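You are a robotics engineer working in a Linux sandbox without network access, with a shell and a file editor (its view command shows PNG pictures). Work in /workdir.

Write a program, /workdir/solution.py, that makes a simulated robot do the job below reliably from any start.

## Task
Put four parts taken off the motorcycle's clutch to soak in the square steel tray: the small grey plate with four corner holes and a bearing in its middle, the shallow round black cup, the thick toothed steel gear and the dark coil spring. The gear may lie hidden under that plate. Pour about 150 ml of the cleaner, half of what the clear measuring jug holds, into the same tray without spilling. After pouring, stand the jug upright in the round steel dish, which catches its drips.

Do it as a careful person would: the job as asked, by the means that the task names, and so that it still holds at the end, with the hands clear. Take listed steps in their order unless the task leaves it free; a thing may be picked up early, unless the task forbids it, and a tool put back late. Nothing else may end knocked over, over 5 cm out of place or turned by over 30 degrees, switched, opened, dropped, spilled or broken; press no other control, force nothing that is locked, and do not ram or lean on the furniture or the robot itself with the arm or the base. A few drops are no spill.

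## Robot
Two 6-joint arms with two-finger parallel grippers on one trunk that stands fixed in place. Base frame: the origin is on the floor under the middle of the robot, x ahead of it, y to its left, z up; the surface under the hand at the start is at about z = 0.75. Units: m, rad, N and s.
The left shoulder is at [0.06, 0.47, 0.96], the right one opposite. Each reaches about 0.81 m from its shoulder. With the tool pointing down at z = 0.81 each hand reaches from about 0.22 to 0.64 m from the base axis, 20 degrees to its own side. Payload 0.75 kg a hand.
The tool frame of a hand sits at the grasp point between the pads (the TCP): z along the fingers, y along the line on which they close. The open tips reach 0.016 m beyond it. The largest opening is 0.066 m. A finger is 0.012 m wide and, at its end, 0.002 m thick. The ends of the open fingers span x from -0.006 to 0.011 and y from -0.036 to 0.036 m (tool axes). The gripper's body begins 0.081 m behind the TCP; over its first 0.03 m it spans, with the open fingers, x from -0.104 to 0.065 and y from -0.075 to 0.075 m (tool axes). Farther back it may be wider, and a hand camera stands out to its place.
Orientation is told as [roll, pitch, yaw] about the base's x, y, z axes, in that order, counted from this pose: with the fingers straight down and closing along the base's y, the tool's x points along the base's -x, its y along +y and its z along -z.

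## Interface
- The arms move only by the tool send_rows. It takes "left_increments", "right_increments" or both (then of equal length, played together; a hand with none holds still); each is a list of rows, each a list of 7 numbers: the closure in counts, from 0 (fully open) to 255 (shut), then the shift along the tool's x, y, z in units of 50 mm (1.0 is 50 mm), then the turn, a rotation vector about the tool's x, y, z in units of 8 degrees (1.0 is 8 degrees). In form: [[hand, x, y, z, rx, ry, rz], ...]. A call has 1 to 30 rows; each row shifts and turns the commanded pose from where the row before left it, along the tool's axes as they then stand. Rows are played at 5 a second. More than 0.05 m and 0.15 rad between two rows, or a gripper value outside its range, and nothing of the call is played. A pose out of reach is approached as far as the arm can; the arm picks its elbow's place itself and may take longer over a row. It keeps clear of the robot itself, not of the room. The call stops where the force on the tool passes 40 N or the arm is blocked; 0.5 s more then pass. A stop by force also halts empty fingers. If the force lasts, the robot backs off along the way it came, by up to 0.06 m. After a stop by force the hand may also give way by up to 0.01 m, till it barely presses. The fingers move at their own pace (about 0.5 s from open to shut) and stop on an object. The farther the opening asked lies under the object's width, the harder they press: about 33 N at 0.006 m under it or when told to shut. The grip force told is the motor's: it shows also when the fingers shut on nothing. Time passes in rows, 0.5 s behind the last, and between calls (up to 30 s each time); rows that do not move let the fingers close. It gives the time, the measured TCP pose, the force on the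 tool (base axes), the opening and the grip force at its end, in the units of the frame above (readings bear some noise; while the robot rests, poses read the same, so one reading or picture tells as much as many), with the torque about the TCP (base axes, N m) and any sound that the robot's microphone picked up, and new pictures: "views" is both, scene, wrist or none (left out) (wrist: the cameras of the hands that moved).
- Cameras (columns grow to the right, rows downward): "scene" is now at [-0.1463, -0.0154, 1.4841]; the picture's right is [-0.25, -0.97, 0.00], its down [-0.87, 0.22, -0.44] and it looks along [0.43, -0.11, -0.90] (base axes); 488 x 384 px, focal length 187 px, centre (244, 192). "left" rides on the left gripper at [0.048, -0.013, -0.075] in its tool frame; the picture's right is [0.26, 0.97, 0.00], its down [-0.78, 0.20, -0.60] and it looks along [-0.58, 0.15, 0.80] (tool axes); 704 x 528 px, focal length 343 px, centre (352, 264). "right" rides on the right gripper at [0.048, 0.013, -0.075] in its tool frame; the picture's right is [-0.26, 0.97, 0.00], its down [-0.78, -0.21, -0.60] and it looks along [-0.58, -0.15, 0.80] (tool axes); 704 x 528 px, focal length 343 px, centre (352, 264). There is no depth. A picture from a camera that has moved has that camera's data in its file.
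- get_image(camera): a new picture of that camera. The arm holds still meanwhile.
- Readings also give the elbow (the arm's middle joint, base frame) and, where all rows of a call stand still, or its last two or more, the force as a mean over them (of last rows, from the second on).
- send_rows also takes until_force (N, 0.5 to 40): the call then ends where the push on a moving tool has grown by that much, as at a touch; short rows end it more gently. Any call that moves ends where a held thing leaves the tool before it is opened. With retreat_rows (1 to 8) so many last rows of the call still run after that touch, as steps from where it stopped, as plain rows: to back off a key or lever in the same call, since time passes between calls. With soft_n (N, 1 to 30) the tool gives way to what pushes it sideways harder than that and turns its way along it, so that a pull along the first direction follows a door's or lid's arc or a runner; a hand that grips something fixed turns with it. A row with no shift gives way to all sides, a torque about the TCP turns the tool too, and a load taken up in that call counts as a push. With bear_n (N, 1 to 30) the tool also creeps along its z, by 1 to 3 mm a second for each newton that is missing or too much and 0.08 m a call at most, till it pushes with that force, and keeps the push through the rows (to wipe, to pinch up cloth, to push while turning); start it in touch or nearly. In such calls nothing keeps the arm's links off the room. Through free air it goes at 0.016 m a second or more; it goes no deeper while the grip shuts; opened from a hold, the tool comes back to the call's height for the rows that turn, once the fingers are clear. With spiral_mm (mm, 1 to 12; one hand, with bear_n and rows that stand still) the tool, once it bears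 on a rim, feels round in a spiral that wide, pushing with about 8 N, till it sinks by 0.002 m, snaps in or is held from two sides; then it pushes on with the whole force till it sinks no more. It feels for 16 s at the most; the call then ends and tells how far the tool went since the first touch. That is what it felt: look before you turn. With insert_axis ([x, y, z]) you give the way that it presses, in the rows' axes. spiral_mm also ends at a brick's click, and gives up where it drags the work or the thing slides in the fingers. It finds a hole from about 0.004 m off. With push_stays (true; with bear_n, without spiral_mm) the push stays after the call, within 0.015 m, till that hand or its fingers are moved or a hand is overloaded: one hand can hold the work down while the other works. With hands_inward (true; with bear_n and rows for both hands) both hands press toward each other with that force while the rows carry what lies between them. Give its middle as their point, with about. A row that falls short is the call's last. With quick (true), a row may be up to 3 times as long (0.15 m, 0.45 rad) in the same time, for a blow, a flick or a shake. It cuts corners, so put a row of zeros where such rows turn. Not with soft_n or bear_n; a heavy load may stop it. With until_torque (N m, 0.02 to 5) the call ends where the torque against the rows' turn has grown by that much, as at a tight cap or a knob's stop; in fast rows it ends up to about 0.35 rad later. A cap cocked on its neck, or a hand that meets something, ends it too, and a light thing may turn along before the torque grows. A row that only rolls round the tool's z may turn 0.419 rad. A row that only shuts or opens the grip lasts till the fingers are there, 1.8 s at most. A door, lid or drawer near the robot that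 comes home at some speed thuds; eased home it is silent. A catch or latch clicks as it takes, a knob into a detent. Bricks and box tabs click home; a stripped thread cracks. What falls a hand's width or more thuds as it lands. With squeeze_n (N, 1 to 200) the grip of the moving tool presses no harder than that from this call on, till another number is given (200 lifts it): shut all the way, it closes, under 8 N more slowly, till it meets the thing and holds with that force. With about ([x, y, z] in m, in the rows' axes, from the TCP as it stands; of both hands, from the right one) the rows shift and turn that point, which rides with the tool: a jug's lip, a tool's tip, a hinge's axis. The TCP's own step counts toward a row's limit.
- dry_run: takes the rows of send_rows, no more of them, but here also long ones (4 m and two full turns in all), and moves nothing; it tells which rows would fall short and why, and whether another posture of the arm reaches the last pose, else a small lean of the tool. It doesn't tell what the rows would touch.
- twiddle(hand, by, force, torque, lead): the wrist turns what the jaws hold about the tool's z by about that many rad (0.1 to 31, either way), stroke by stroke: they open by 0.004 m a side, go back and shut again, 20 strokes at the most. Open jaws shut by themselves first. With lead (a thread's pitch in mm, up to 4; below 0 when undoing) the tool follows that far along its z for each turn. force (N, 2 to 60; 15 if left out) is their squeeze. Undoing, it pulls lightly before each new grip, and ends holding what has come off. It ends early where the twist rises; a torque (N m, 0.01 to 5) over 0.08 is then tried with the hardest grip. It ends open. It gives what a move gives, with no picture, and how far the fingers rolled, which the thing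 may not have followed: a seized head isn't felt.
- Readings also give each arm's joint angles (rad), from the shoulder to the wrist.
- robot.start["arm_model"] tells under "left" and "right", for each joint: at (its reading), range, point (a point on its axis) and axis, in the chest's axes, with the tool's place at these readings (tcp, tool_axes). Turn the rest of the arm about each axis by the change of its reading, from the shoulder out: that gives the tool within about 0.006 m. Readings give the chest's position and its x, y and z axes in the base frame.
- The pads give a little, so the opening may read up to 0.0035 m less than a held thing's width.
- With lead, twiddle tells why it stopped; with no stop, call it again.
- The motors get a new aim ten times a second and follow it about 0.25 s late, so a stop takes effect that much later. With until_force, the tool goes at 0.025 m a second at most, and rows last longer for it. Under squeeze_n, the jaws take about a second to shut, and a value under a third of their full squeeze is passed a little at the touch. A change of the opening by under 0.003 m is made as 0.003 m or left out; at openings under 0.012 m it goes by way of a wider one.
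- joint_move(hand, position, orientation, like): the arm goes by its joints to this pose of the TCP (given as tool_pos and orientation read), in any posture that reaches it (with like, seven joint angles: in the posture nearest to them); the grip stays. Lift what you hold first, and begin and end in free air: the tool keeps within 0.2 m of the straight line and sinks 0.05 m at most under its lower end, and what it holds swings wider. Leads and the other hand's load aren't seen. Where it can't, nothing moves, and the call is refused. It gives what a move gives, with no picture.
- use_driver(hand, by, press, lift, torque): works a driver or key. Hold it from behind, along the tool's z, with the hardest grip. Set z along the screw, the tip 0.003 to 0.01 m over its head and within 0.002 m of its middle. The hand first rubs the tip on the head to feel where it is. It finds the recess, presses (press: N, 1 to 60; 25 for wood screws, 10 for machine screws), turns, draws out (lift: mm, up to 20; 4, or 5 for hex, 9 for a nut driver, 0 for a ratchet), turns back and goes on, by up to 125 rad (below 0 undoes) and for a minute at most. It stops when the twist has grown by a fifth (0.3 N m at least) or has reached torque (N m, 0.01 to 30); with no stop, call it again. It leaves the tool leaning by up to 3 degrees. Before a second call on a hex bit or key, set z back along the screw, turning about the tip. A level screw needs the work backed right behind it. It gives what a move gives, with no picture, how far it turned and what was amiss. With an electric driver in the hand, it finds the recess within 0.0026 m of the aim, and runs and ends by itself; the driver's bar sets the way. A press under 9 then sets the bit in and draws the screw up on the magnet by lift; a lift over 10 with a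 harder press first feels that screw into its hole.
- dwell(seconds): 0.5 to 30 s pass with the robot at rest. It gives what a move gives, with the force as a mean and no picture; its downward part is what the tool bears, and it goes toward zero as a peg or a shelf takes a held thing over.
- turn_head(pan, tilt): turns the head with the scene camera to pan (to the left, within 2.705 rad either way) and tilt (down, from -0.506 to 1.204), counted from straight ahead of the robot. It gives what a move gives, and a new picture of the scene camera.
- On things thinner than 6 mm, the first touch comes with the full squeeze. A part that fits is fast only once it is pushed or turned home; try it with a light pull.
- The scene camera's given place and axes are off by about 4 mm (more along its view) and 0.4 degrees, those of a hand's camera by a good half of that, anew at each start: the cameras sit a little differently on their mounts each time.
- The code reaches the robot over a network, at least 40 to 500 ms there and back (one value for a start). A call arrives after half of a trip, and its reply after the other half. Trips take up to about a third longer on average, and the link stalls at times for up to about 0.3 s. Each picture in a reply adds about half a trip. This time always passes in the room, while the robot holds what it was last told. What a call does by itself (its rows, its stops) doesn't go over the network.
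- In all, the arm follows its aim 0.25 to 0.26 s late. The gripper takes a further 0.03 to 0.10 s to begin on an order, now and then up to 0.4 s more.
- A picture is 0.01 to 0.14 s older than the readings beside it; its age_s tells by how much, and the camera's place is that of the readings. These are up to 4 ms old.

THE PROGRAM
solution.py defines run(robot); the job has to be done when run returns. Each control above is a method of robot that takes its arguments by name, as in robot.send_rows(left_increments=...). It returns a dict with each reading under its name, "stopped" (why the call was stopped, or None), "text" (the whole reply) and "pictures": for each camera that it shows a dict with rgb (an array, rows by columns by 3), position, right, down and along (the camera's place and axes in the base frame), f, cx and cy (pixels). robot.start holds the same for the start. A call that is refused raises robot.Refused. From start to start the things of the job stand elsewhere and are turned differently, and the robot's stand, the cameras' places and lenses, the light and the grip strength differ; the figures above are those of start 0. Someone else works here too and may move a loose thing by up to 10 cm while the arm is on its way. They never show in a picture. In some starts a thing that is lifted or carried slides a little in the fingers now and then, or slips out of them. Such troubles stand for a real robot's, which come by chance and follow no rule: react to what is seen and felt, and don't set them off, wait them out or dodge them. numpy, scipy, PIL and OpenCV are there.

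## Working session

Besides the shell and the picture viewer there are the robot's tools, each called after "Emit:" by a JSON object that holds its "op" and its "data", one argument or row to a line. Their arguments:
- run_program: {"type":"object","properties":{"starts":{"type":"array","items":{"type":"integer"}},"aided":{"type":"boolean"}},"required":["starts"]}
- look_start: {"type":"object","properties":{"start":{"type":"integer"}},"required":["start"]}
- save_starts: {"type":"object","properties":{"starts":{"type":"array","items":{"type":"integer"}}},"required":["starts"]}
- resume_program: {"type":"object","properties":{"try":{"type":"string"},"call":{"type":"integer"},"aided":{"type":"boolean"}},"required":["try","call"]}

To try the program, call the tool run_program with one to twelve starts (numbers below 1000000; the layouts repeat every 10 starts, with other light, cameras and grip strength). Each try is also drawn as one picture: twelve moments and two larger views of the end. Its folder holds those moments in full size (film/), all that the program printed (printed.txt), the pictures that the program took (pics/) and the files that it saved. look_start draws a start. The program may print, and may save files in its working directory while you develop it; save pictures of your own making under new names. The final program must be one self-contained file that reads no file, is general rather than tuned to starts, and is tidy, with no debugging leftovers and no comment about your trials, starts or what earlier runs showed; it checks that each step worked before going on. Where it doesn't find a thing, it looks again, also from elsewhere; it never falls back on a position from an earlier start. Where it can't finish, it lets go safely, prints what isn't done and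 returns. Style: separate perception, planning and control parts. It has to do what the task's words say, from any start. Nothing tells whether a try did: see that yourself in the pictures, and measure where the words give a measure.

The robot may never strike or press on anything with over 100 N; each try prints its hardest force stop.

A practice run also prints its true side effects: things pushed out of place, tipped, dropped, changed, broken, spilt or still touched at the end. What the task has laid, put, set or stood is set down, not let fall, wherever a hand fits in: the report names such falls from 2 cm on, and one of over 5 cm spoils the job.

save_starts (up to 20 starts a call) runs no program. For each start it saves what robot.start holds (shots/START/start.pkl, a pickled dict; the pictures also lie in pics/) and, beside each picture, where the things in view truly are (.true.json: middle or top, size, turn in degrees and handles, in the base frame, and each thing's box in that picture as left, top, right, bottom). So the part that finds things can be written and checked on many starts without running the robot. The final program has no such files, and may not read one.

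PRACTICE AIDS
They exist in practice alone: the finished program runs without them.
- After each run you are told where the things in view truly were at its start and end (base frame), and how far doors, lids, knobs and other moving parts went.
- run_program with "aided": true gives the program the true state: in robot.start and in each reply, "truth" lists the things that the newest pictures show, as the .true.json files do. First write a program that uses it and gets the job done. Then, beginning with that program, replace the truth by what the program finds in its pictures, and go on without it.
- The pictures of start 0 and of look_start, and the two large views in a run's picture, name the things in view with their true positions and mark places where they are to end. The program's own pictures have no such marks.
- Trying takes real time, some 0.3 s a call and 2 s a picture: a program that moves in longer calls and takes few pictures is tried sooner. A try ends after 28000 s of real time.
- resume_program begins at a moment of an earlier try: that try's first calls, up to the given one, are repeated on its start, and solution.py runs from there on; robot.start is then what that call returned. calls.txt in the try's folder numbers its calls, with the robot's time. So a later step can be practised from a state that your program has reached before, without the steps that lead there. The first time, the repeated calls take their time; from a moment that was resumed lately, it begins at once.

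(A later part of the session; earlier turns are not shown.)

View /tmp/c.png

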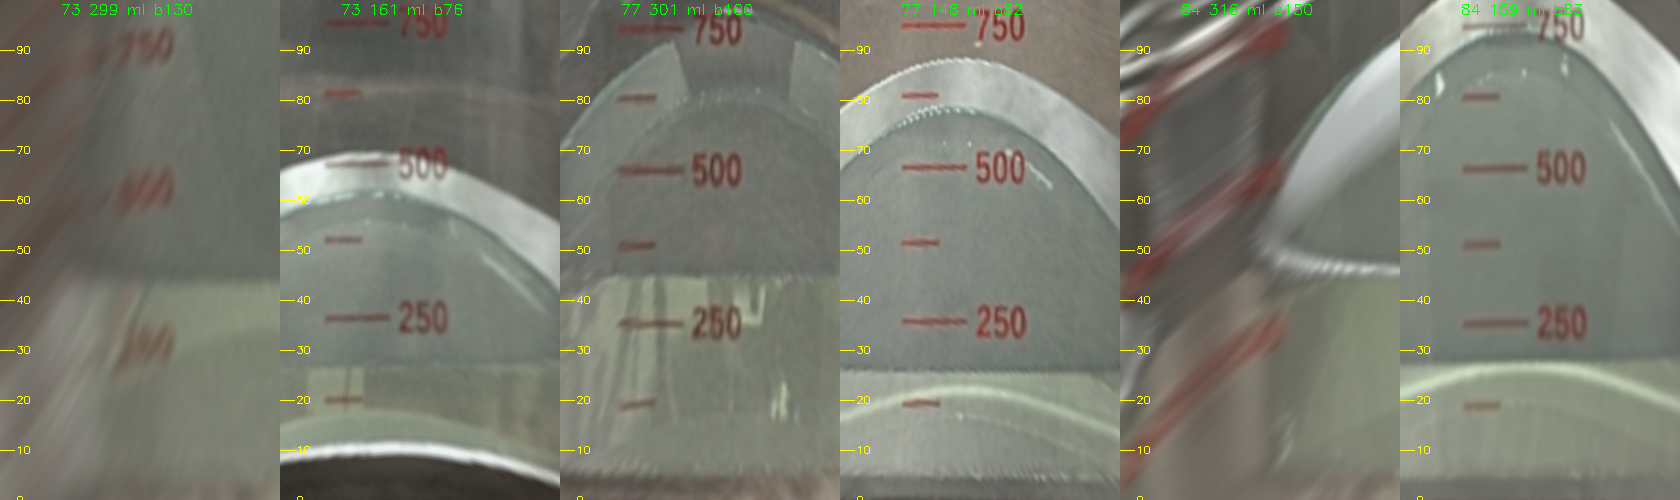

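Emit:
{"op": "run_program", "data": {
  "starts": [106,107,108,109,112,115]
}}

```text
start 106: the program ran to its end; ended at 915 s after 437 calls; force stops 0; side effects: none; picture: runs/040_start106/film.png
truly, at the start (base frame, m): clutch lifter plate middle [0.632, 0.066, 0.774], turned -112.0 degrees; steel soaking tray middle [0.328, 0.212, 0.77], turned 63.0 degrees; oil spinner cup middle [0.585, 0.044, 0.76], turned -90.0 degrees; primary drive gear middle [0.639, 0.079, 0.76], turned -90.0 degrees; used clutch spring middle [0.572, 0.2, 0.759], turned -90.0 degrees; measuring jug middle [0.389, -0.1, 0.822], turned -90.0 degrees; steel bolt dish middle [0.524, -0.3, 0.766], turned 17.0 degrees; wire brush middle [0.265, -0.27, 0.77], turned 88.0 degrees; blue plastic scraper middle [0.374, -0.244, 0.761], turned 85.0 degrees
truly, at the end (base frame, m): clutch lifter plate middle [0.273, 0.193, 0.76], turned 109.0 degrees; steel soaking tray middle [0.328, 0.212, 0.77], turned 63.0 degrees; oil spinner cup middle [0.374, 0.221, 0.761], turned -57.0 degrees; used clutch spring middle [0.299, 0.263, 0.763], turned -121.0 degrees; measuring jug middle [0.519, -0.308, 0.826], turned -121.0 degrees; steel bolt dish middle [0.524, -0.3, 0.766], turned 17.0 degrees; blue plastic scraper middle [0.374, -0.244, 0.761], turned 85.0 degrees; wire brush middle [0.265, -0.27, 0.77], turned 88.0 degrees; oily grey rag middle [0.29, -0.55, 0.758], its own corners [[0.351, -0.473, 0.751], [0.386, -0.562, 0.751], [0.261, -0.656, 0.751], [0.201, -0.539, 0.749]], 72% lying open; new friction plate middle [0.515, -0.498, 0.76], turned -57.0 degrees; low round stool middle [0.565, 0.553, 0.833], turned -90.0 degrees; new friction plate middle [0.515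, -0.497, 0.757], turned -68.0 degrees; new friction plate middle [0.515, -0.496, 0.754], turned -79.0 degrees; new friction plate middle [0.515, -0.495, 0.751], turned -90.0 degrees
soak cup: the cup has left the hand
Done, with about 143 ml poured.

start 107: the program ran to its end; ended at 799 s after 388 calls; force stops 0; side effects: none; picture: runs/040_start107/film.png
truly, at the start (base frame, m): clutch lifter plate middle [0.632, 0.066, 0.774], turned -112.0 degrees; steel soaking tray middle [0.381, 0.102, 0.77], turned 5.0 degrees; oil spinner cup middle [0.585, 0.044, 0.76], turned -90.0 degrees; primary drive gear middle [0.639, 0.079, 0.76], turned -90.0 degrees; used clutch spring middle [0.572, 0.2, 0.759], turned -90.0 degrees; measuring jug middle [0.389, -0.1, 0.822], turned -90.0 degrees; steel bolt dish middle [0.564, -0.308, 0.766], turned -176.0 degrees; wire brush middle [0.265, -0.27, 0.77], turned 88.0 degrees; blue plastic scraper middle [0.374, -0.244, 0.761], turned 85.0 degrees
truly, at the end (base frame, m): clutch lifter plate middle [0.414, 0.147, 0.76], turned -43.0 degrees; steel soaking tray middle [0.381, 0.102, 0.77], turned 5.0 degrees; oil spinner cup middle [0.357, 0.06, 0.761], turned 158.0 degrees; primary drive gear middle [0.427, 0.075, 0.761], turned -80.0 degrees; measuring jug middle [0.561, -0.318, 0.826], turned -123.0 degrees; steel bolt dish middle [0.564, -0.308, 0.766], turned -176.0 degrees; blue plastic scraper middle [0.374, -0.244, 0.761], turned 85.0 degrees; wire brush middle [0.265, -0.27, 0.77], turned 88.0 degrees; oily grey rag middle [0.29, -0.55, 0.758], its own corners [[0.351, -0.473, 0.751], [0.386, -0.562, 0.751], [0.261, -0.656, 0.751], [0.201, -0.539, 0.749]], 72% lying open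; low round stool middle [0.565, 0.553, 0.833], turned -90.0 degrees; new friction plate middle [0.515, -0.498, 0.76], turned -57.0 degrees; new friction plate middle [0.515, -0.497, 0.757], turned -68.0 degrees; new friction plate middle [0.515, -0.496, 0.754], turned -79.0 degrees; new friction plate middle [0.515, -0.495, 0.751], turned -90.0 degrees
Done, with about 146 ml poured.

start 108: the program ran to its end; ended at 686 s after 329 calls; force stops 0; side effects: none; picture: runs/040_start108/film.png
truly, at the start (base frame, m): clutch lifter plate middle [0.582, 0.066, 0.774], turned -112.0 degrees; steel soaking tray middle [0.324, 0.11, 0.77], turned -84.0 degrees; oil spinner cup middle [0.535, 0.044, 0.76], turned -90.0 degrees; used clutch spring middle [0.522, 0.2, 0.759], turned -90.0 degrees; measuring jug middle [0.339, -0.1, 0.822], turned -90.0 degrees; steel bolt dish middle [0.521, -0.173, 0.766], turned 180.0 degrees; blue plastic scraper middle [0.324, -0.244, 0.761], turned 85.0 degrees; wire brush middle [0.215, -0.27, 0.77], turned 88.0 degrees; black side panel middle [0.603, 0.051, 0.762], turned -90.0 degrees; socket extension bar middle [0.594, 0.253, 0.763], turned -90.0 degrees; small nut middle [0.554, 0.393, 0.752], turned -80.0 degrees; small washer middle [0.633, -0.225, 0.751], turned -90.0 degrees; low round stool middle [0.515, 0.553, 0.833], turned -90.0 degrees; steel socket middle [0.631, 0.122, 0.764], turned -163.0 degrees; short steel bar middle [0.656, 0.206, 0.755], turned -90.0 degrees
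truly, at the end (base frame, m): clutch lifter plate middle [0.359, 0.142, 0.76], turned -50.0 degrees; steel soaking tray middle [0.324, 0.11, 0.77], turned -84.0 degrees; oil spinner cup middle [0.287, 0.085, 0.761], turned 133.0 degrees; primary drive gear middle [0.366, 0.077, 0.761], turned -103.0 degrees; measuring jug middle [0.523, -0.184, 0.826], turned -83.0 degrees; steel bolt dish middle [0.521, -0.173, 0.766], turned 180.0 degrees; blue plastic scraper middle [0.324, -0.244, 0.761], turned 85.0 degrees; wire brush middle [0.215, -0.27, 0.77], turned 88.0 degrees; low round stool middle [0.515, 0.553, 0.833], turned -90.0 degrees; new friction plate middle [0.465, -0.498, 0.76], turned -57.0 degrees; new friction plate middle [0.465, -0.497, 0.757], turned -68.0 degrees; new friction plate middle [0.465, -0.496, 0.754], turned -79.0 degrees; new friction plate middle [0.465, -0.495, 0.751], turned -90.0 degrees; oily grey rag middle [0.24, -0.55, 0.758], its own corners [[0.301, -0.473, 0.751], [0.336, -0.562, 0.751], [0.211, -0.656, 0.751], [0.151, -0.539, 0.749]], 72% lying open
Done, with about 146 ml poured.

start 109: the program ran to its end; ended at 817 s after 379 calls; force stops 0; side effects: none; picture: runs/040_start109/film.png
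truly, at the start (base frame, m): clutch lifter plate middle [0.582, 0.066, 0.774], turned -112.0 degrees; steel soaking tray middle [0.29, 0.216, 0.77], turned -169.0 degrees; oil spinner cup middle [0.535, 0.044, 0.76], turned -90.0 degrees; primary drive gear middle [0.589, 0.079, 0.76], turned -90.0 degrees; used clutch spring middle [0.522, 0.2, 0.759], turned -90.0 degrees; measuring jug middle [0.339, -0.1, 0.822], turned -90.0 degrees; steel bolt dish middle [0.518, -0.242, 0.766], turned 85.0 degrees; wire brush middle [0.215, -0.27, 0.77], turned 88.0 degrees; blue plastic scraper middle [0.324, -0.244, 0.761], turned 85.0 degrees; socket extension bar middle [0.594, 0.252, 0.763], turned -90.0 degrees
truly, at the end (base frame, m): clutch lifter plate middle [0.323, 0.254, 0.76], turned -19.0 degrees; steel soaking tray middle [0.29, 0.216, 0.77], turned -169.0 degrees; oil spinner cup middle [0.254, 0.186, 0.761], turned 145.0 degrees; primary drive gear middle [0.341, 0.188, 0.761], turned -91.0 degrees; used clutch spring middle [0.252, 0.246, 0.763], turned 3.0 degrees; measuring jug middle [0.521, -0.254, 0.826], turned -99.0 degrees; steel bolt dish middle [0.518, -0.242, 0.766], turned 85.0 degrees; blue plastic scraper middle [0.324, -0.244, 0.761], turned 85.0 degrees; wire brush middle [0.215, -0.27, 0.77], turned 88.0 degrees; low round stool middle [0.516, 0.553, 0.833], turned -90.0 degrees; new friction plate middle [0.465, -0.498, 0.76], turned -57.0 degrees; new friction plate middle [0.465, -0.497, 0.757], turned -68.0 degrees; new friction plate middle [0.465, -0.496, 0.754], turned -79.0 degrees; new friction plate middle [0.465, -0.495, 0.751], turned -90.0 degrees; oily grey rag middle [0.24, -0.55, 0.758], its own corners [[0.301,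 -0.473, 0.751], [0.335, -0.562, 0.751], [0.211, -0.656, 0.751], [0.151, -0.539, 0.749]], 72% lying open
soak plate: the fingers missed the plate
Done, with about 150 ml poured.

start 112: the program ran to its end; ended at 1062 s after 441 calls; force stops 0; side effects: none; picture: runs/040_start112/film.png
truly, at the start (base frame, m): clutch lifter plate middle [0.582, 0.066, 0.774], turned -112.0 degrees; steel soaking tray middle [0.312, 0.25, 0.77], turned -4.0 degrees; oil spinner cup middle [0.535, 0.044, 0.76], turned -90.0 degrees; primary drive gear middle [0.589, 0.079, 0.76], turned -90.0 degrees; used clutch spring middle [0.522, 0.2, 0.759], turned -90.0 degrees; measuring jug middle [0.288, -0.021, 0.822], turned 101.0 degrees; steel bolt dish middle [0.513, -0.224, 0.766], turned 91.0 degrees; blue plastic scraper middle [0.324, -0.244, 0.761], turned 85.0 degrees; wire brush middle [0.215, -0.27, 0.77], turned 88.0 degrees; black side panel middle [0.603, 0.051, 0.762], turned -90.0 degrees; small nut middle [0.554, 0.393, 0.752], turned -80.0 degrees; socket extension bar middle [0.594, 0.253, 0.763], turned -90.0 degrees; clutch flange bolt middle [0.617, 0.034, 0.757], turned 75.0 degrees; low round stool middle [0.515, 0.553, 0.833], turned -90.0 degrees; clutch flange bolt middle [0.633, 0.045, 0.757], turned 64.0 degrees; small washer middle [0.633, -0.225, 0.751], turned -90.0 degrees
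truly, at the end (base frame, m): clutch lifter plate middle [0.281, 0.215, 0.76], turned 153.0 degrees; steel soaking tray middle [0.312, 0.25, 0.77], turned -4.0 degrees; oil spinner cup middle [0.354, 0.27, 0.761], turned -74.0 degrees; primary drive gear middle [0.271, 0.279, 0.761], turned -55.0 degrees; measuring jug middle [0.516, -0.236, 0.826], turned -82.0 degrees; steel bolt dish middle [0.513, -0.224, 0.766], turned 91.0 degrees; blue plastic scraper middle [0.324, -0.244, 0.761], turned 85.0 degrees; wire brush middle [0.215, -0.27, 0.77], turned 88.0 degrees; low round stool middle [0.515, 0.553, 0.833], turned -90.0 degrees; new friction plate middle [0.465, -0.498, 0.76], turned -57.0 degrees; new friction plate middle [0.465, -0.497, 0.757], turned -68.0 degrees; new friction plate middle [0.465, -0.496, 0.754], turned -79.0 degrees; new friction plate middle [0.465, -0.495, 0.751], turned -90.0 degrees; oily grey rag middle [0.24, -0.55, 0.758], its own corners [[0.301, -0.473, 0.751], [0.336, -0.562, 0.751], [0.211, -0.656, 0.751], [0.151, -0.539, 0.749]], 72% lying open
Done, with about 146 ml poured.

start 115: the program ran to its end; ended at 948 s after 413 calls; force stops 0; side effects: none; picture: runs/040_start115/film.png
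truly, at the start (base frame, m): clutch lifter plate middle [0.582, 0.066, 0.774], turned -112.0 degrees; steel soaking tray middle [0.321, 0.247, 0.77], turned 104.0 degrees; oil spinner cup middle [0.535, 0.044, 0.76], turned -90.0 degrees; primary drive gear middle [0.589, 0.079, 0.76], turned -90.0 degrees; used clutch spring middle [0.522, 0.2, 0.759], turned -90.0 degrees; measuring jug middle [0.281, 0.029, 0.822], turned 144.0 degrees; steel bolt dish middle [0.486, -0.257, 0.766], turned 138.0 degrees; wire brush middle [0.215, -0.27, 0.77], turned 88.0 degrees; blue plastic scraper middle [0.324, -0.244, 0.761], turned 85.0 degrees; black side panel middle [0.603, 0.051, 0.762], turned -90.0 degrees; clutch flange bolt middle [0.617, 0.034, 0.757], turned 75.0 degrees; clutch flange bolt middle [0.633, 0.045, 0.757], turned 64.0 degrees; clutch flange bolt middle [0.636, 0.057, 0.757], turned 61.0 degrees; clutch flange bolt middle [0.636, 0.071, 0.758], turned 56.0 degrees; small washer middle [0.633, -0.225, 0.751], turned -90.0 degrees; steel socket middle [0.631, 0.122, 0.764], turned -163.0 degrees
truly, at the end (base frame, m): clutch lifter plate middle [0.349, 0.283, 0.76], turned -57.0 degrees; steel soaking tray middle [0.321, 0.247, 0.77], turned 104.0 degrees; oil spinner cup middle [0.288, 0.22, 0.761], turned 140.0 degrees; primary drive gear middle [0.359, 0.205, 0.761], turned -132.0 degrees; measuring jug middle [0.476, -0.249, 0.826], turned 148.0 degrees; steel bolt dish middle [0.486, -0.257, 0.766], turned 138.0 degrees; blue plastic scraper middle [0.324, -0.244, 0.761], turned 85.0 degrees; low round stool middle [0.515, 0.553, 0.833], turned -90.0 degrees; wire brush middle [0.215, -0.27, 0.77], turned 88.0 degrees; new friction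 plate middle [0.465, -0.498, 0.76], turned -57.0 degrees; new friction plate middle [0.465, -0.497, 0.757], turned -68.0 degrees; new friction plate middle [0.465, -0.496, 0.754], turned -79.0 degrees; new friction plate middle [0.465, -0.495, 0.751], turned -90.0 degrees; oily grey rag middle [0.24, -0.55, 0.758], its own corners [[0.301, -0.473, 0.751], [0.336, -0.562, 0.751], [0.211, -0.656, 0.751], [0.151, -0.539, 0.749]], 72% lying open; socket extension bar middle [0.594, 0.253, 0.763], turned -90.0 degrees
Done, with about 142 ml poured.
```

```bash
cd /workdir; cmp solution.py dev/sol.py && echo same; wc solution.py; timeout 550 python3 dev/check.py /tmp/d.png runs/040_start*
```

```text
same
 2054 11040 96295 solution.py
106 before 301 after 161 poured 140 | soak cup: the cup has left the hand / Done, with about 143 ml poured.
107 before 292 after 145 poured 146 | Done, with about 146 ml poured.
108 before 311 after 155 poured 156 | Done, with about 146 ml poured.
109 before 301 after 154 poured 147 | soak plate: the fingers missed the plate / Done, with about 150 ml poured.
112 before 295 after 159 poured 136 | Done, with about 146 ml poured.
115 before 297 after 161 poured 136 | Done, with about 142 ml poured.
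```

View /tmp/d.png

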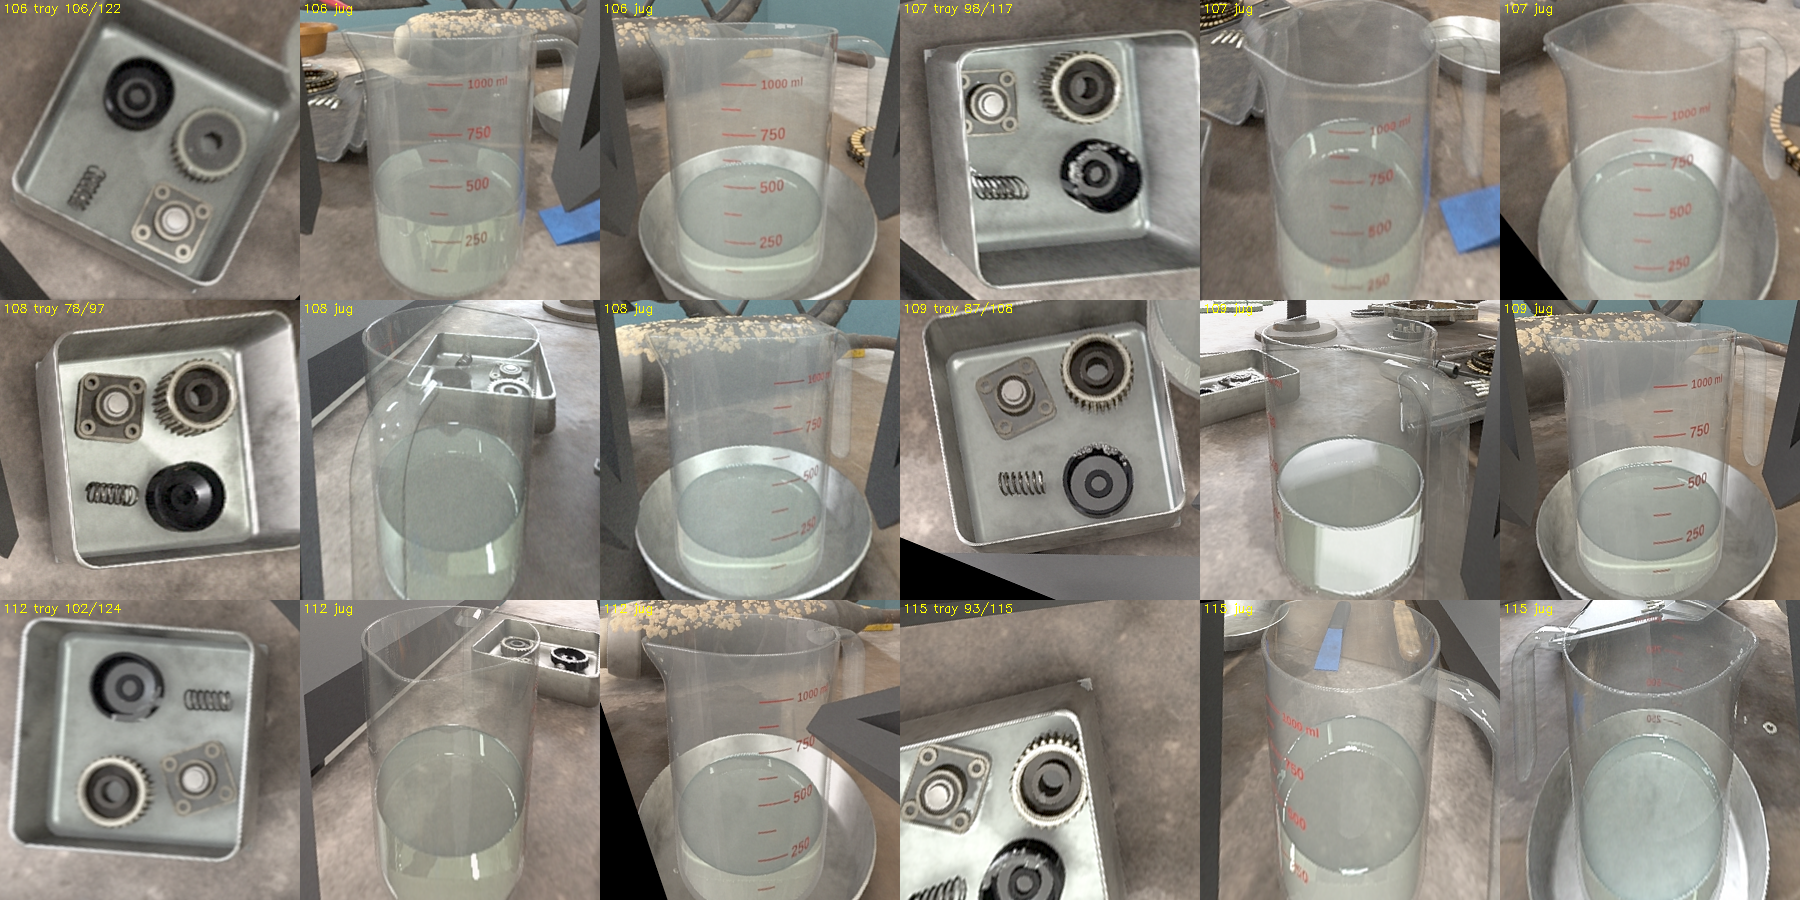

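```bash
cd /workdir; ls runs/040_start115; cat runs/040_start115/printed.txt | tail -30; ls runs | tail -30; cat dev/check.py
```

```text
calls.txt
film
film.png
pics
printed.txt
solution.py
Done, with about 142 ml poured.
034_start85
035_start70
035_start77
036_start12
036_start2
036_start5
036_start6
036_start7
037_start12
037_start14
037_start3
037_start5
037_start7
037_start9
038_start81
038_start82
038_start84
038_start86
039_start100
039_start101
039_start102
039_start103
039_start104
039_start105
040_start106
040_start107
040_start108
040_start109
040_start112
040_start115
# check.py runs/... : last close view of the tray, jug before and after, from the saved pictures
exec(open('dev/load.py').read())
import json,os,re
def pic(f):
    d=json.load(open(f));d['rgb']=cv2.imread(f[:-5]+'.png')[...,::-1].copy();return d
TRAY={0:(.343,.172),1:(.365,.188),2:(.312,.25),3:(.34,.181),4:(.305,.057),5:(.321,.247),6:(.328,.212),7:(.381,.102),8:None,9:(.29,.216)}
LAY=pickle.load(open('dev/layouts.pkl','rb'))
tiles=[];labels=[]
for run in sys.argv[2:]:
    n=int(re.search(r'start(\d+)',run)[1]);L={k:Pose(*p) for k,p in LAY[n%10].items()}
    C={}
    for h in SHOULDER:
        p=pic(run+'/pics/000_%s.json'%h);s0=pickle.load(open('shots/0/start.pkl','rb'));C[h]=Camera(Limb(h),s0);C[h].focal=p['f']
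    fs=[f for f in sorted(glob.glob(run+'/pics/*.json'),key=lambda f:int(os.path.basename(f).split('_')[0])) if 'scene' not in f and '/000_' not in f]
    no=(np.zeros((0,3)),np.zeros(0))
    mk=lambda f,b=1:View(C['left' if 'left' in f else 'right'],pic(f),b,.066,no)
    calibrate([C['left'],C['right']],[mk(f) for f in fs[:14]],.09)
    def aimed(f,pts):
        p=json.load(open(f));c=C['left' if 'left' in f else 'right'];pose=c.pose(Limb(c.limb.side).solve(c.told_pose(p)@c.told_mount.inverse(),1))
        return sample(c.free,c.pixels((pts-pose.point)@pose.axes)).mean(),norm(pose.point-pts.mean(0)),unit(pose.point-pts.mean(0))[2]
    tp=L['tray'].carry(SIGHTS['tray'].subject);k=max(i for i,f in enumerate(fs) if (lambda a:a[0]>.85 and a[1]<.5 and a[2]>.55)(aimed(f,tp)))
    v=mk(fs[k]);tiles.append(flat(v,L['tray'].point+.012*UP,(-1,0,0),(0,-1,0),300,.0008));labels.append('%d tray %d/%d'%(n,k,len(fs)))
    tries=[(e,sightings('jug',e,around(L['dish'].point,.1),(FLOOR,),.8)) for b in (1,-1) for e in ([mk(f,b) for f in fs[-5:]],[mk(f,b) for f in fs[-8:-3]])]
    end,je=max(tries,key=lambda t:t[1][0][1] if t[1] else 0)
    jp=L['jug'].carry(SIGHTS['jug'].subject);c=[i for i,f in enumerate(fs[14:],14) if (lambda a:a[0]>.85 and a[1]<.47 and a[2]<.72)(aimed(f,jp))]
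    i=next(i for i in c if i+1 in c and i+2 in c and sightings('jug',[mk(f) for f in fs[i+3:i+5]],around(L['jug'].point,.1),(FLOOR,),1))
    beg=[mk(f) for f in fs[i:i+5]];jb=sightings('jug',beg,around(L['jug'].point,.1),(FLOOR,),.8)
    a,b=jug_contents(beg,jb[0][0]),jug_contents(end,je[0][0]) if je else None
    print(n,'before',a and round(a),'after',b and round(b),'poured',a and b and round(a-b),'|',open(run+'/printed.txt').read().strip().replace('\n',' / ')[-150:],flush=True)
    for v,p in ((beg[0],jb[0][0]),(end[0],je[0][0])):
        r=unit(np.cross(UP,v.pose.point-p.point));tiles.append(flat(v,p.point+.06*UP,(0,0,-1),r,300,.0007));labels.append('%d jug'%n)
cv2.imwrite(sys.argv[1],mont(tiles,6,300,labels))
```

Emit:
{"op": "run_program", "data": {
  "starts": [2110,2111,2113,2114,2116,2117,2118,2119]
}}

```text
start 2110: the program ran to its end; ended at 909 s after 390 calls; force stops 0; side effects: none; picture: runs/041_start2110/film.png
truly, at the start (base frame, m): clutch lifter plate middle [0.632, 0.066, 0.774], turned -112.0 degrees; steel soaking tray middle [0.343, 0.172, 0.77], turned -124.0 degrees; oil spinner cup middle [0.585, 0.044, 0.76], turned -90.0 degrees; primary drive gear middle [0.639, 0.079, 0.76], turned -90.0 degrees; used clutch spring middle [0.572, 0.2, 0.759], turned -90.0 degrees; measuring jug middle [0.389, -0.1, 0.822], turned -90.0 degrees; steel bolt dish middle [0.562, -0.216, 0.766], turned -173.0 degrees; wire brush middle [0.265, -0.27, 0.77], turned 88.0 degrees; blue plastic scraper middle [0.374, -0.244, 0.761], turned 85.0 degrees; socket extension bar middle [0.644, 0.252, 0.763], turned -90.0 degrees; black side panel middle [0.653, 0.051, 0.762], turned -90.0 degrees; steel socket middle [0.681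, 0.122, 0.764], turned -163.0 degrees; clutch flange bolt middle [0.667, 0.034, 0.757], turned 75.0 degrees; small washer middle [0.683, -0.225, 0.751], turned -90.0 degrees; clutch flange bolt middle [0.686, 0.071, 0.758], turned 56.0 degrees; clutch flange bolt middle [0.683, 0.045, 0.757], turned 64.0 degrees
truly, at the end (base frame, m): clutch lifter plate middle [0.395, 0.173, 0.76], turned -79.0 degrees; steel soaking tray middle [0.343, 0.172, 0.77], turned -124.0 degrees; oil spinner cup middle [0.341, 0.126, 0.761], turned -171.0 degrees; primary drive gear middle [0.345, 0.215, 0.761], turned 19.0 degrees; used clutch spring middle [0.287, 0.171, 0.763], turned -130.0 degrees; measuring jug middle [0.563, -0.232, 0.826], turned -93.0 degrees; steel bolt dish middle [0.562, -0.216, 0.766], turned -173.0 degrees; blue plastic scraper middle [0.374, -0.244, 0.761], turned 85.0 degrees; wire brush middle [0.265, -0.27, 0.77], turned 88.0 degrees; oily grey rag middle [0.29, -0.55, 0.758], its own corners [[0.351, -0.473, 0.751], [0.385, -0.562, 0.751], [0.261, -0.656, 0.751], [0.201, -0.539, 0.749]], 72% lying open; low round stool middle [0.566, 0.553, 0.833], turned -90.0 degrees; new friction plate middle [0.515, -0.498, 0.76], turned -57.0 degrees; new friction plate middle [0.515, -0.497, 0.757], turned -68.0 degrees; new friction plate middle [0.515, -0.496, 0.754], turned -79.0 degrees; new friction plate middle [0.515, -0.495, 0.751], turned -90.0 degrees
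Done, with about 141 ml poured.

start 2111: the program ran to its end; ended at 819 s after 345 calls; force stops 0; side effects: none; picture: runs/041_start2111/film.png
truly, at the start (base frame, m): clutch lifter plate middle [0.632, 0.116, 0.774], turned -112.0 degrees; steel soaking tray middle [0.365, 0.188, 0.77], turned 167.0 degrees; oil spinner cup middle [0.585, 0.094, 0.76], turned -90.0 degrees; primary drive gear middle [0.639, 0.129, 0.76], turned -90.0 degrees; used clutch spring middle [0.572, 0.25, 0.759], turned -90.0 degrees; measuring jug middle [0.389, -0.05, 0.822], turned -90.0 degrees; steel bolt dish middle [0.548, -0.2, 0.766], turned -83.0 degrees; wire brush middle [0.265, -0.22, 0.77], turned 88.0 degrees; blue plastic scraper middle [0.374, -0.194, 0.761], turned 85.0 degrees; socket extension bar middle [0.644, 0.303, 0.763], turned -90.0 degrees; black side panel middle [0.653, 0.101, 0.762], turned -90.0 degrees; steel socket middle [0.681, 0.172, 0.764], turned -163.0 degrees; small nut middle [0.604, 0.443, 0.752], turned -80.0 degrees; clutch flange bolt middle [0.686, 0.121, 0.758], turned 56.0 degrees; short steel bar middle [0.706, 0.256, 0.755], turned -90.0 degrees; clutch flange bolt middle [0.686, 0.107, 0.757], turned 61.0 degrees
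truly, at the end (base frame, m): clutch lifter plate middle [0.407, 0.218, 0.76], turned -69.0 degrees; steel soaking tray middle [0.365, 0.188, 0.77], turned 167.0 degrees; oil spinner cup middle [0.337, 0.148, 0.761], turned 153.0 degrees; primary drive gear middle [0.402, 0.149, 0.761], turned -92.0 degrees; measuring jug middle [0.549, -0.214, 0.826], turned -92.0 degrees; steel bolt dish middle [0.548, -0.2, 0.766], turned -83.0 degrees; oily grey rag middle [0.29, -0.5, 0.758], its own corners [[0.351, -0.423, 0.751], [0.386, -0.512, 0.751], [0.261, -0.606, 0.751], [0.201, -0.489, 0.749]], 72% lying open; blue plastic scraper middle [0.374, -0.194, 0.761], turned 85.0 degrees; wire brush middle [0.265, -0.22, 0.77], turned 88.0 degrees; new friction plate middle [0.515, -0.448, 0.76], turned -57.0 degrees; new friction plate middle [0.515, -0.447, 0.757], turned -68.0 degrees; new friction plate middle [0.515, -0.446, 0.754], turned -79.0 degrees; new friction plate middle [0.515, -0.445, 0.751], turned -90.0 degrees; low round stool middle [0.565, 0.603, 0.833], turned -90.0 degrees
Done, with about 140 ml poured.

start 2113: the program ran to its end; ended at 832 s after 365 calls; force stops 0; side effects: none; picture: runs/041_start2113/film.png
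truly, at the start (base frame, m): clutch lifter plate middle [0.632, 0.066, 0.774], turned -112.0 degrees; steel soaking tray middle [0.34, 0.181, 0.77], turned -103.0 degrees; oil spinner cup middle [0.585, 0.044, 0.76], turned -90.0 degrees; primary drive gear middle [0.639, 0.079, 0.76], turned -90.0 degrees; used clutch spring middle [0.572, 0.2, 0.759], turned -90.0 degrees; measuring jug middle [0.389, -0.1, 0.822], turned -90.0 degrees; steel bolt dish middle [0.54, -0.17, 0.766], turned -90.0 degrees; wire brush middle [0.265, -0.27, 0.77], turned 88.0 degrees; blue plastic scraper middle [0.374, -0.244, 0.761], turned 85.0 degrees
truly, at the end (base frame, m): clutch lifter plate middle [0.381, 0.209, 0.76], turned -51.0 degrees; steel soaking tray middle [0.34, 0.181, 0.77], turned -103.0 degrees; oil spinner cup middle [0.356, 0.137, 0.761], turned -162.0 degrees; primary drive gear middle [0.291, 0.167, 0.761], turned 133.0 degrees; used clutch spring middle [0.318, 0.236, 0.763], turned 166.0 degrees; measuring jug middle [0.539, -0.184, 0.826], turned -94.0 degrees; steel bolt dish middle [0.54, -0.17, 0.766], turned -90.0 degrees; blue plastic scraper middle [0.374, -0.244, 0.761], turned 85.0 degrees; wire brush middle [0.265, -0.27, 0.77], turned 88.0 degrees; oily grey rag middle [0.29, -0.55, 0.758], its own corners [[0.351, -0.473, 0.751], [0.385, -0.562, 0.751], [0.261, -0.656, 0.751], [0.201, -0.539, 0.749]], 72% lying open; low round stool middle [0.566, 0.553, 0.833], turned -90.0 degrees; new friction plate middle [0.515, -0.498, 0.76], turned -57.0 degrees; new friction plate middle [0.515, -0.497, 0.757], turned -68.0 degrees; new friction plate middle [0.515, -0.496, 0.754], turned -79.0 degrees; new friction plate middle [0.515, -0.495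, 0.751], turned -90.0 degrees
Done, with about 154 ml poured.

start 2114: the program ran to its end; ended at 812 s after 360 calls; force stops 0; side effects: none; picture: runs/041_start2114/film.png
truly, at the start (base frame, m): clutch lifter plate middle [0.582, 0.016, 0.774], turned -112.0 degrees; steel soaking tray middle [0.305, 0.057, 0.77], turned -170.0 degrees; oil spinner cup middle [0.535, -0.006, 0.76], turned -90.0 degrees; primary drive gear middle [0.589, 0.029, 0.76], turned -90.0 degrees; used clutch spring middle [0.522, 0.15, 0.759], turned -90.0 degrees; measuring jug middle [0.339, -0.15, 0.822], turned -90.0 degrees; steel bolt dish middle [0.49, -0.22, 0.766], turned -90.0 degrees; wire brush middle [0.215, -0.32, 0.77], turned 88.0 degrees; blue plastic scraper middle [0.324, -0.294, 0.761], turned 85.0 degrees; socket extension bar middle [0.594, 0.202, 0.763], turned -90.0 degrees; black side panel middle [0.603, 0.001, 0.762], turned -90.0 degrees; steel socket middle [0.631, 0.072, 0.764], turned -163.0 degrees; clutch flange bolt middle [0.617, -0.016, 0.757], turned 75.0 degrees; small nut middle [0.554, 0.343, 0.752], turned -80.0 degrees; clutch flange bolt middle [0.633, -0.005, 0.757], turned 64.0 degrees; clutch flange bolt middle [0.636, 0.021, 0.758], turned 56.0 degrees
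truly, at the end (base frame, m): clutch lifter plate middle [0.339, 0.092, 0.76], turned -33.0 degrees; steel soaking tray middle [0.305, 0.057, 0.77], turned -170.0 degrees; oil spinner cup middle [0.272, 0.032, 0.761], turned 134.0 degrees; primary drive gear middle [0.357, 0.027, 0.761], turned -85.0 degrees; measuring jug middle [0.491, -0.233, 0.826], turned -90.0 degrees; steel bolt dish middle [0.49, -0.22, 0.766], turned -90.0 degrees; blue plastic scraper middle [0.324, -0.294, 0.761], turned 85.0 degrees; low round stool middle [0.516, 0.503, 0.833], turned -90.0 degrees; wire brush middle [0.215, -0.32, 0.77], turned 88.0 degrees; new friction plate middle [0.465, -0.548, 0.76], turned -57.0 degrees; new friction plate middle [0.465, -0.547, 0.757], turned -68.0 degrees; new friction plate middle [0.465, -0.546, 0.754], turned -79.0 degrees; new friction plate middle [0.465, -0.545, 0.751], turned -90.0 degrees; oily grey rag middle [0.24, -0.6, 0.758], its own corners [[0.301, -0.523, 0.751], [0.335, -0.612, 0.751], [0.211, -0.706, 0.751], [0.151, -0.589, 0.749]], 72% lying open
Done, with about 141 ml poured.

start 2116: the program ran to its end; ended at 783 s after 357 calls; force stops 0; side effects: none; picture: runs/041_start2116/film.png
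truly, at the start (base frame, m): clutch lifter plate middle [0.632, 0.066, 0.774], turned -112.0 degrees; steel soaking tray middle [0.328, 0.212, 0.77], turned 63.0 degrees; oil spinner cup middle [0.585, 0.044, 0.76], turned -90.0 degrees; primary drive gear middle [0.639, 0.079, 0.76], turned -90.0 degrees; used clutch spring middle [0.572, 0.2, 0.759], turned -90.0 degrees; measuring jug middle [0.389, -0.1, 0.822], turned -90.0 degrees; steel bolt dish middle [0.524, -0.3, 0.766], turned 16.0 degrees; wire brush middle [0.265, -0.27, 0.77], turned 88.0 degrees; blue plastic scraper middle [0.374, -0.244, 0.761], turned 85.0 degrees
truly, at the end (base frame, m): clutch lifter plate middle [0.272, 0.197, 0.76], turned 114.0 degrees; steel soaking tray middle [0.328, 0.212, 0.77], turned 63.0 degrees; oil spinner cup middle [0.334, 0.25, 0.761], turned -148.0 degrees; measuring jug middle [0.517, -0.31, 0.826], turned -120.0 degrees; steel bolt dish middle [0.524, -0.3, 0.766], turned 16.0 degrees; blue plastic scraper middle [0.374, -0.244, 0.761], turned 85.0 degrees; wire brush middle [0.265, -0.27, 0.77], turned 88.0 degrees; oily grey rag middle [0.29, -0.55, 0.758], its own corners [[0.351, -0.473, 0.751], [0.385, -0.562, 0.751], [0.261, -0.656, 0.751], [0.201, -0.539, 0.749]], 72% lying open; low round stool middle [0.566, 0.553, 0.833], turned -90.0 degrees; new friction plate middle [0.515, -0.498, 0.76], turned -57.0 degrees; new friction plate middle [0.515, -0.497, 0.757], turned -68.0 degrees; new friction plate middle [0.515, -0.496, 0.754], turned -79.0 degrees; new friction plate middle [0.515, -0.495, 0.751], turned -90.0 degrees
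soak cup: the cup has left the hand
Done, with about 146 ml poured.

start 2117: the program ran to its end; ended at 866 s after 365 calls; force stops 0; side effects: none; picture: runs/041_start2117/film.png
truly, at the start (base frame, m): clutch lifter plate middle [0.632, 0.066, 0.774], turned -112.0 degrees; steel soaking tray middle [0.381, 0.102, 0.77], turned 5.0 degrees; oil spinner cup middle [0.585, 0.044, 0.76], turned -90.0 degrees; primary drive gear middle [0.639, 0.079, 0.76], turned -90.0 degrees; used clutch spring middle [0.572, 0.2, 0.759], turned -90.0 degrees; measuring jug middle [0.389, -0.1, 0.822], turned -90.0 degrees; steel bolt dish middle [0.564, -0.308, 0.766], turned -176.0 degrees; wire brush middle [0.265, -0.27, 0.77], turned 88.0 degrees; blue plastic scraper middle [0.374, -0.244, 0.761], turned 85.0 degrees; socket extension bar middle [0.644, 0.253, 0.763], turned -90.0 degrees; small nut middle [0.604, 0.393, 0.752], turned -80.0 degrees; steel socket middle [0.681, 0.122, 0.764], turned -163.0 degrees; black side panel middle [0.653, 0.051, 0.762], turned -90.0 degrees; short steel bar middle [0.706, 0.206, 0.755], turned -90.0 degrees; clutch flange bolt middle [0.686, 0.071, 0.758], turned 56.0 degrees
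truly, at the end (base frame, m): clutch lifter plate middle [0.415, 0.146, 0.76], turned -43.0 degrees; steel soaking tray middle [0.381, 0.102, 0.77], turned 4.0 degrees; oil spinner cup middle [0.36, 0.061, 0.761], turned 158.0 degrees; primary drive gear middle [0.426, 0.078, 0.761], turned -80.0 degrees; measuring jug middle [0.558, -0.314, 0.826], turned -121.0 degrees; steel bolt dish middle [0.564, -0.308, 0.766], turned -176.0 degrees; blue plastic scraper middle [0.374, -0.244, 0.761], turned 85.0 degrees; wire brush middle [0.265, -0.27, 0.77], turned 88.0 degrees; low round stool middle [0.565, 0.553, 0.833], turned -90.0 degrees; oily grey rag middle [0.29, -0.55, 0.758], its own corners [[0.351, -0.473, 0.751], [0.386, -0.562, 0.751], [0.261, -0.656, 0.751], [0.201, -0.539, 0.749]], 72% lying open; new friction plate middle [0.515, -0.498, 0.76], turned -57.0 degrees; new friction plate middle [0.515, -0.497, 0.757], turned -68.0 degrees; new friction plate middle [0.515, -0.496, 0.754], turned -79.0 degrees; new friction plate middle [0.515, -0.495, 0.751], turned -90.0 degrees
Done, with about 145 ml poured.

start 2118: the program ran to its end; ended at 743 s after 327 calls; force stops 0; side effects: none; picture: runs/041_start2118/film.png
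truly, at the start (base frame, m): clutch lifter plate middle [0.582, 0.066, 0.774], turned -112.0 degrees; steel soaking tray middle [0.324, 0.11, 0.77], turned -84.0 degrees; oil spinner cup middle [0.535, 0.044, 0.76], turned -90.0 degrees; primary drive gear middle [0.589, 0.079, 0.76], turned -90.0 degrees; used clutch spring middle [0.522, 0.2, 0.759], turned -90.0 degrees; measuring jug middle [0.339, -0.1, 0.822], turned -90.0 degrees; steel bolt dish middle [0.521, -0.173, 0.766], turned 180.0 degrees; blue plastic scraper middle [0.324, -0.244, 0.761], turned 85.0 degrees; wire brush middle [0.215, -0.27, 0.77], turned 88.0 degrees; black side panel middle [0.603, 0.051, 0.762], turned -90.0 degrees; clutch flange bolt middle [0.617, 0.034, 0.757], turned 75.0 degrees; socket extension bar middle [0.594, 0.253, 0.763], turned -90.0 degrees; small washer middle [0.633, -0.225, 0.751], turned -90.0 degrees; clutch flange bolt middle [0.633, 0.045, 0.757], turned 64.0 degrees; clutch flange bolt middle [0.636, 0.057, 0.757], turned 61.0 degrees; clutch flange bolt middle [0.636, 0.071, 0.758], turned 56.0 degrees
truly, at the end (base frame, m): clutch lifter plate middle [0.36, 0.142, 0.76], turned -50.0 degrees; steel soaking tray middle [0.324, 0.11, 0.77], turned -84.0 degrees; oil spinner cup middle [0.288, 0.085, 0.761], turned 138.0 degrees; primary drive gear middle [0.366, 0.078, 0.761], turned -102.0 degrees; measuring jug middle [0.522, -0.185, 0.826], turned -92.0 degrees; steel bolt dish middle [0.521, -0.173, 0.766], turned 180.0 degrees; blue plastic scraper middle [0.324, -0.244, 0.761], turned 85.0 degrees; low round stool middle [0.515, 0.553, 0.833], turned -90.0 degrees; wire brush middle [0.215, -0.27, 0.77], turned 88.0 degrees; new friction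 plate middle [0.465, -0.498, 0.76], turned -57.0 degrees; new friction plate middle [0.465, -0.497, 0.757], turned -68.0 degrees; new friction plate middle [0.465, -0.496, 0.754], turned -79.0 degrees; new friction plate middle [0.465, -0.495, 0.751], turned -90.0 degrees; oily grey rag middle [0.24, -0.55, 0.758], its own corners [[0.301, -0.473, 0.751], [0.336, -0.562, 0.751], [0.211, -0.656, 0.751], [0.151, -0.539, 0.749]], 72% lying open
Done, with about 145 ml poured.

start 2119: the program ran to its end; ended at 720 s after 348 calls; force stops 0; side effects: none; picture: runs/041_start2119/film.png
truly, at the start (base frame, m): clutch lifter plate middle [0.582, 0.066, 0.774], turned -112.0 degrees; steel soaking tray middle [0.29, 0.216, 0.77], turned -169.0 degrees; oil spinner cup middle [0.535, 0.044, 0.76], turned -90.0 degrees; primary drive gear middle [0.589, 0.079, 0.76], turned -90.0 degrees; used clutch spring middle [0.522, 0.2, 0.759], turned -90.0 degrees; measuring jug middle [0.339, -0.1, 0.822], turned -90.0 degrees; steel bolt dish middle [0.518, -0.242, 0.766], turned 85.0 degrees; wire brush middle [0.215, -0.27, 0.77], turned 88.0 degrees; blue plastic scraper middle [0.324, -0.244, 0.761], turned 85.0 degrees
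truly, at the end (base frame, m): clutch lifter plate middle [0.322, 0.253, 0.76], turned -26.0 degrees; steel soaking tray middle [0.29, 0.216, 0.77], turned -169.0 degrees; oil spinner cup middle [0.256, 0.187, 0.761], turned 145.0 degrees; primary drive gear middle [0.338, 0.189, 0.761], turned -90.0 degrees; measuring jug middle [0.517, -0.253, 0.826], turned -99.0 degrees; steel bolt dish middle [0.518, -0.242, 0.766], turned 85.0 degrees; blue plastic scraper middle [0.324, -0.244, 0.761], turned 85.0 degrees; wire brush middle [0.215, -0.27, 0.77], turned 88.0 degrees; low round stool middle [0.516, 0.553, 0.833], turned -90.0 degrees; new friction plate middle [0.465, -0.498, 0.76], turned -57.0 degrees; new friction plate middle [0.465, -0.497, 0.757], turned -68.0 degrees; new friction plate middle [0.465, -0.496, 0.754], turned -79.0 degrees; new friction plate middle [0.465, -0.495, 0.751], turned -90.0 degrees; oily grey rag middle [0.24, -0.55, 0.758], its own corners [[0.301, -0.473, 0.751], [0.335, -0.562, 0.751], [0.211, -0.656, 0.751], [0.151, -0.539, 0.749]], 72% lying open
Done, with about 148 ml poured.
```

```bash
cd /workdir; timeout 570 python3 dev/check.py /tmp/d.png runs/041_start*
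```

```text
2110 before 315 after 162 poured 153 | Done, with about 141 ml poured.
2111 before 305 after 158 poured 147 | Done, with about 140 ml poured.
2113 before 304 after 150 poured 154 | Done, with about 154 ml poured.
2114 before 321 after 163 poured 157 | Done, with about 141 ml poured.
2116 before 298 after 163 poured 134 | soak cup: the cup has left the hand / Done, with about 146 ml poured.
2117 before 303 after 161 poured 142 | Done, with about 145 ml poured.
2118 before 313 after 165 poured 147 | Done, with about 145 ml poured.
2119 before 308 after 158 poured 150 | Done, with about 148 ml poured.
```

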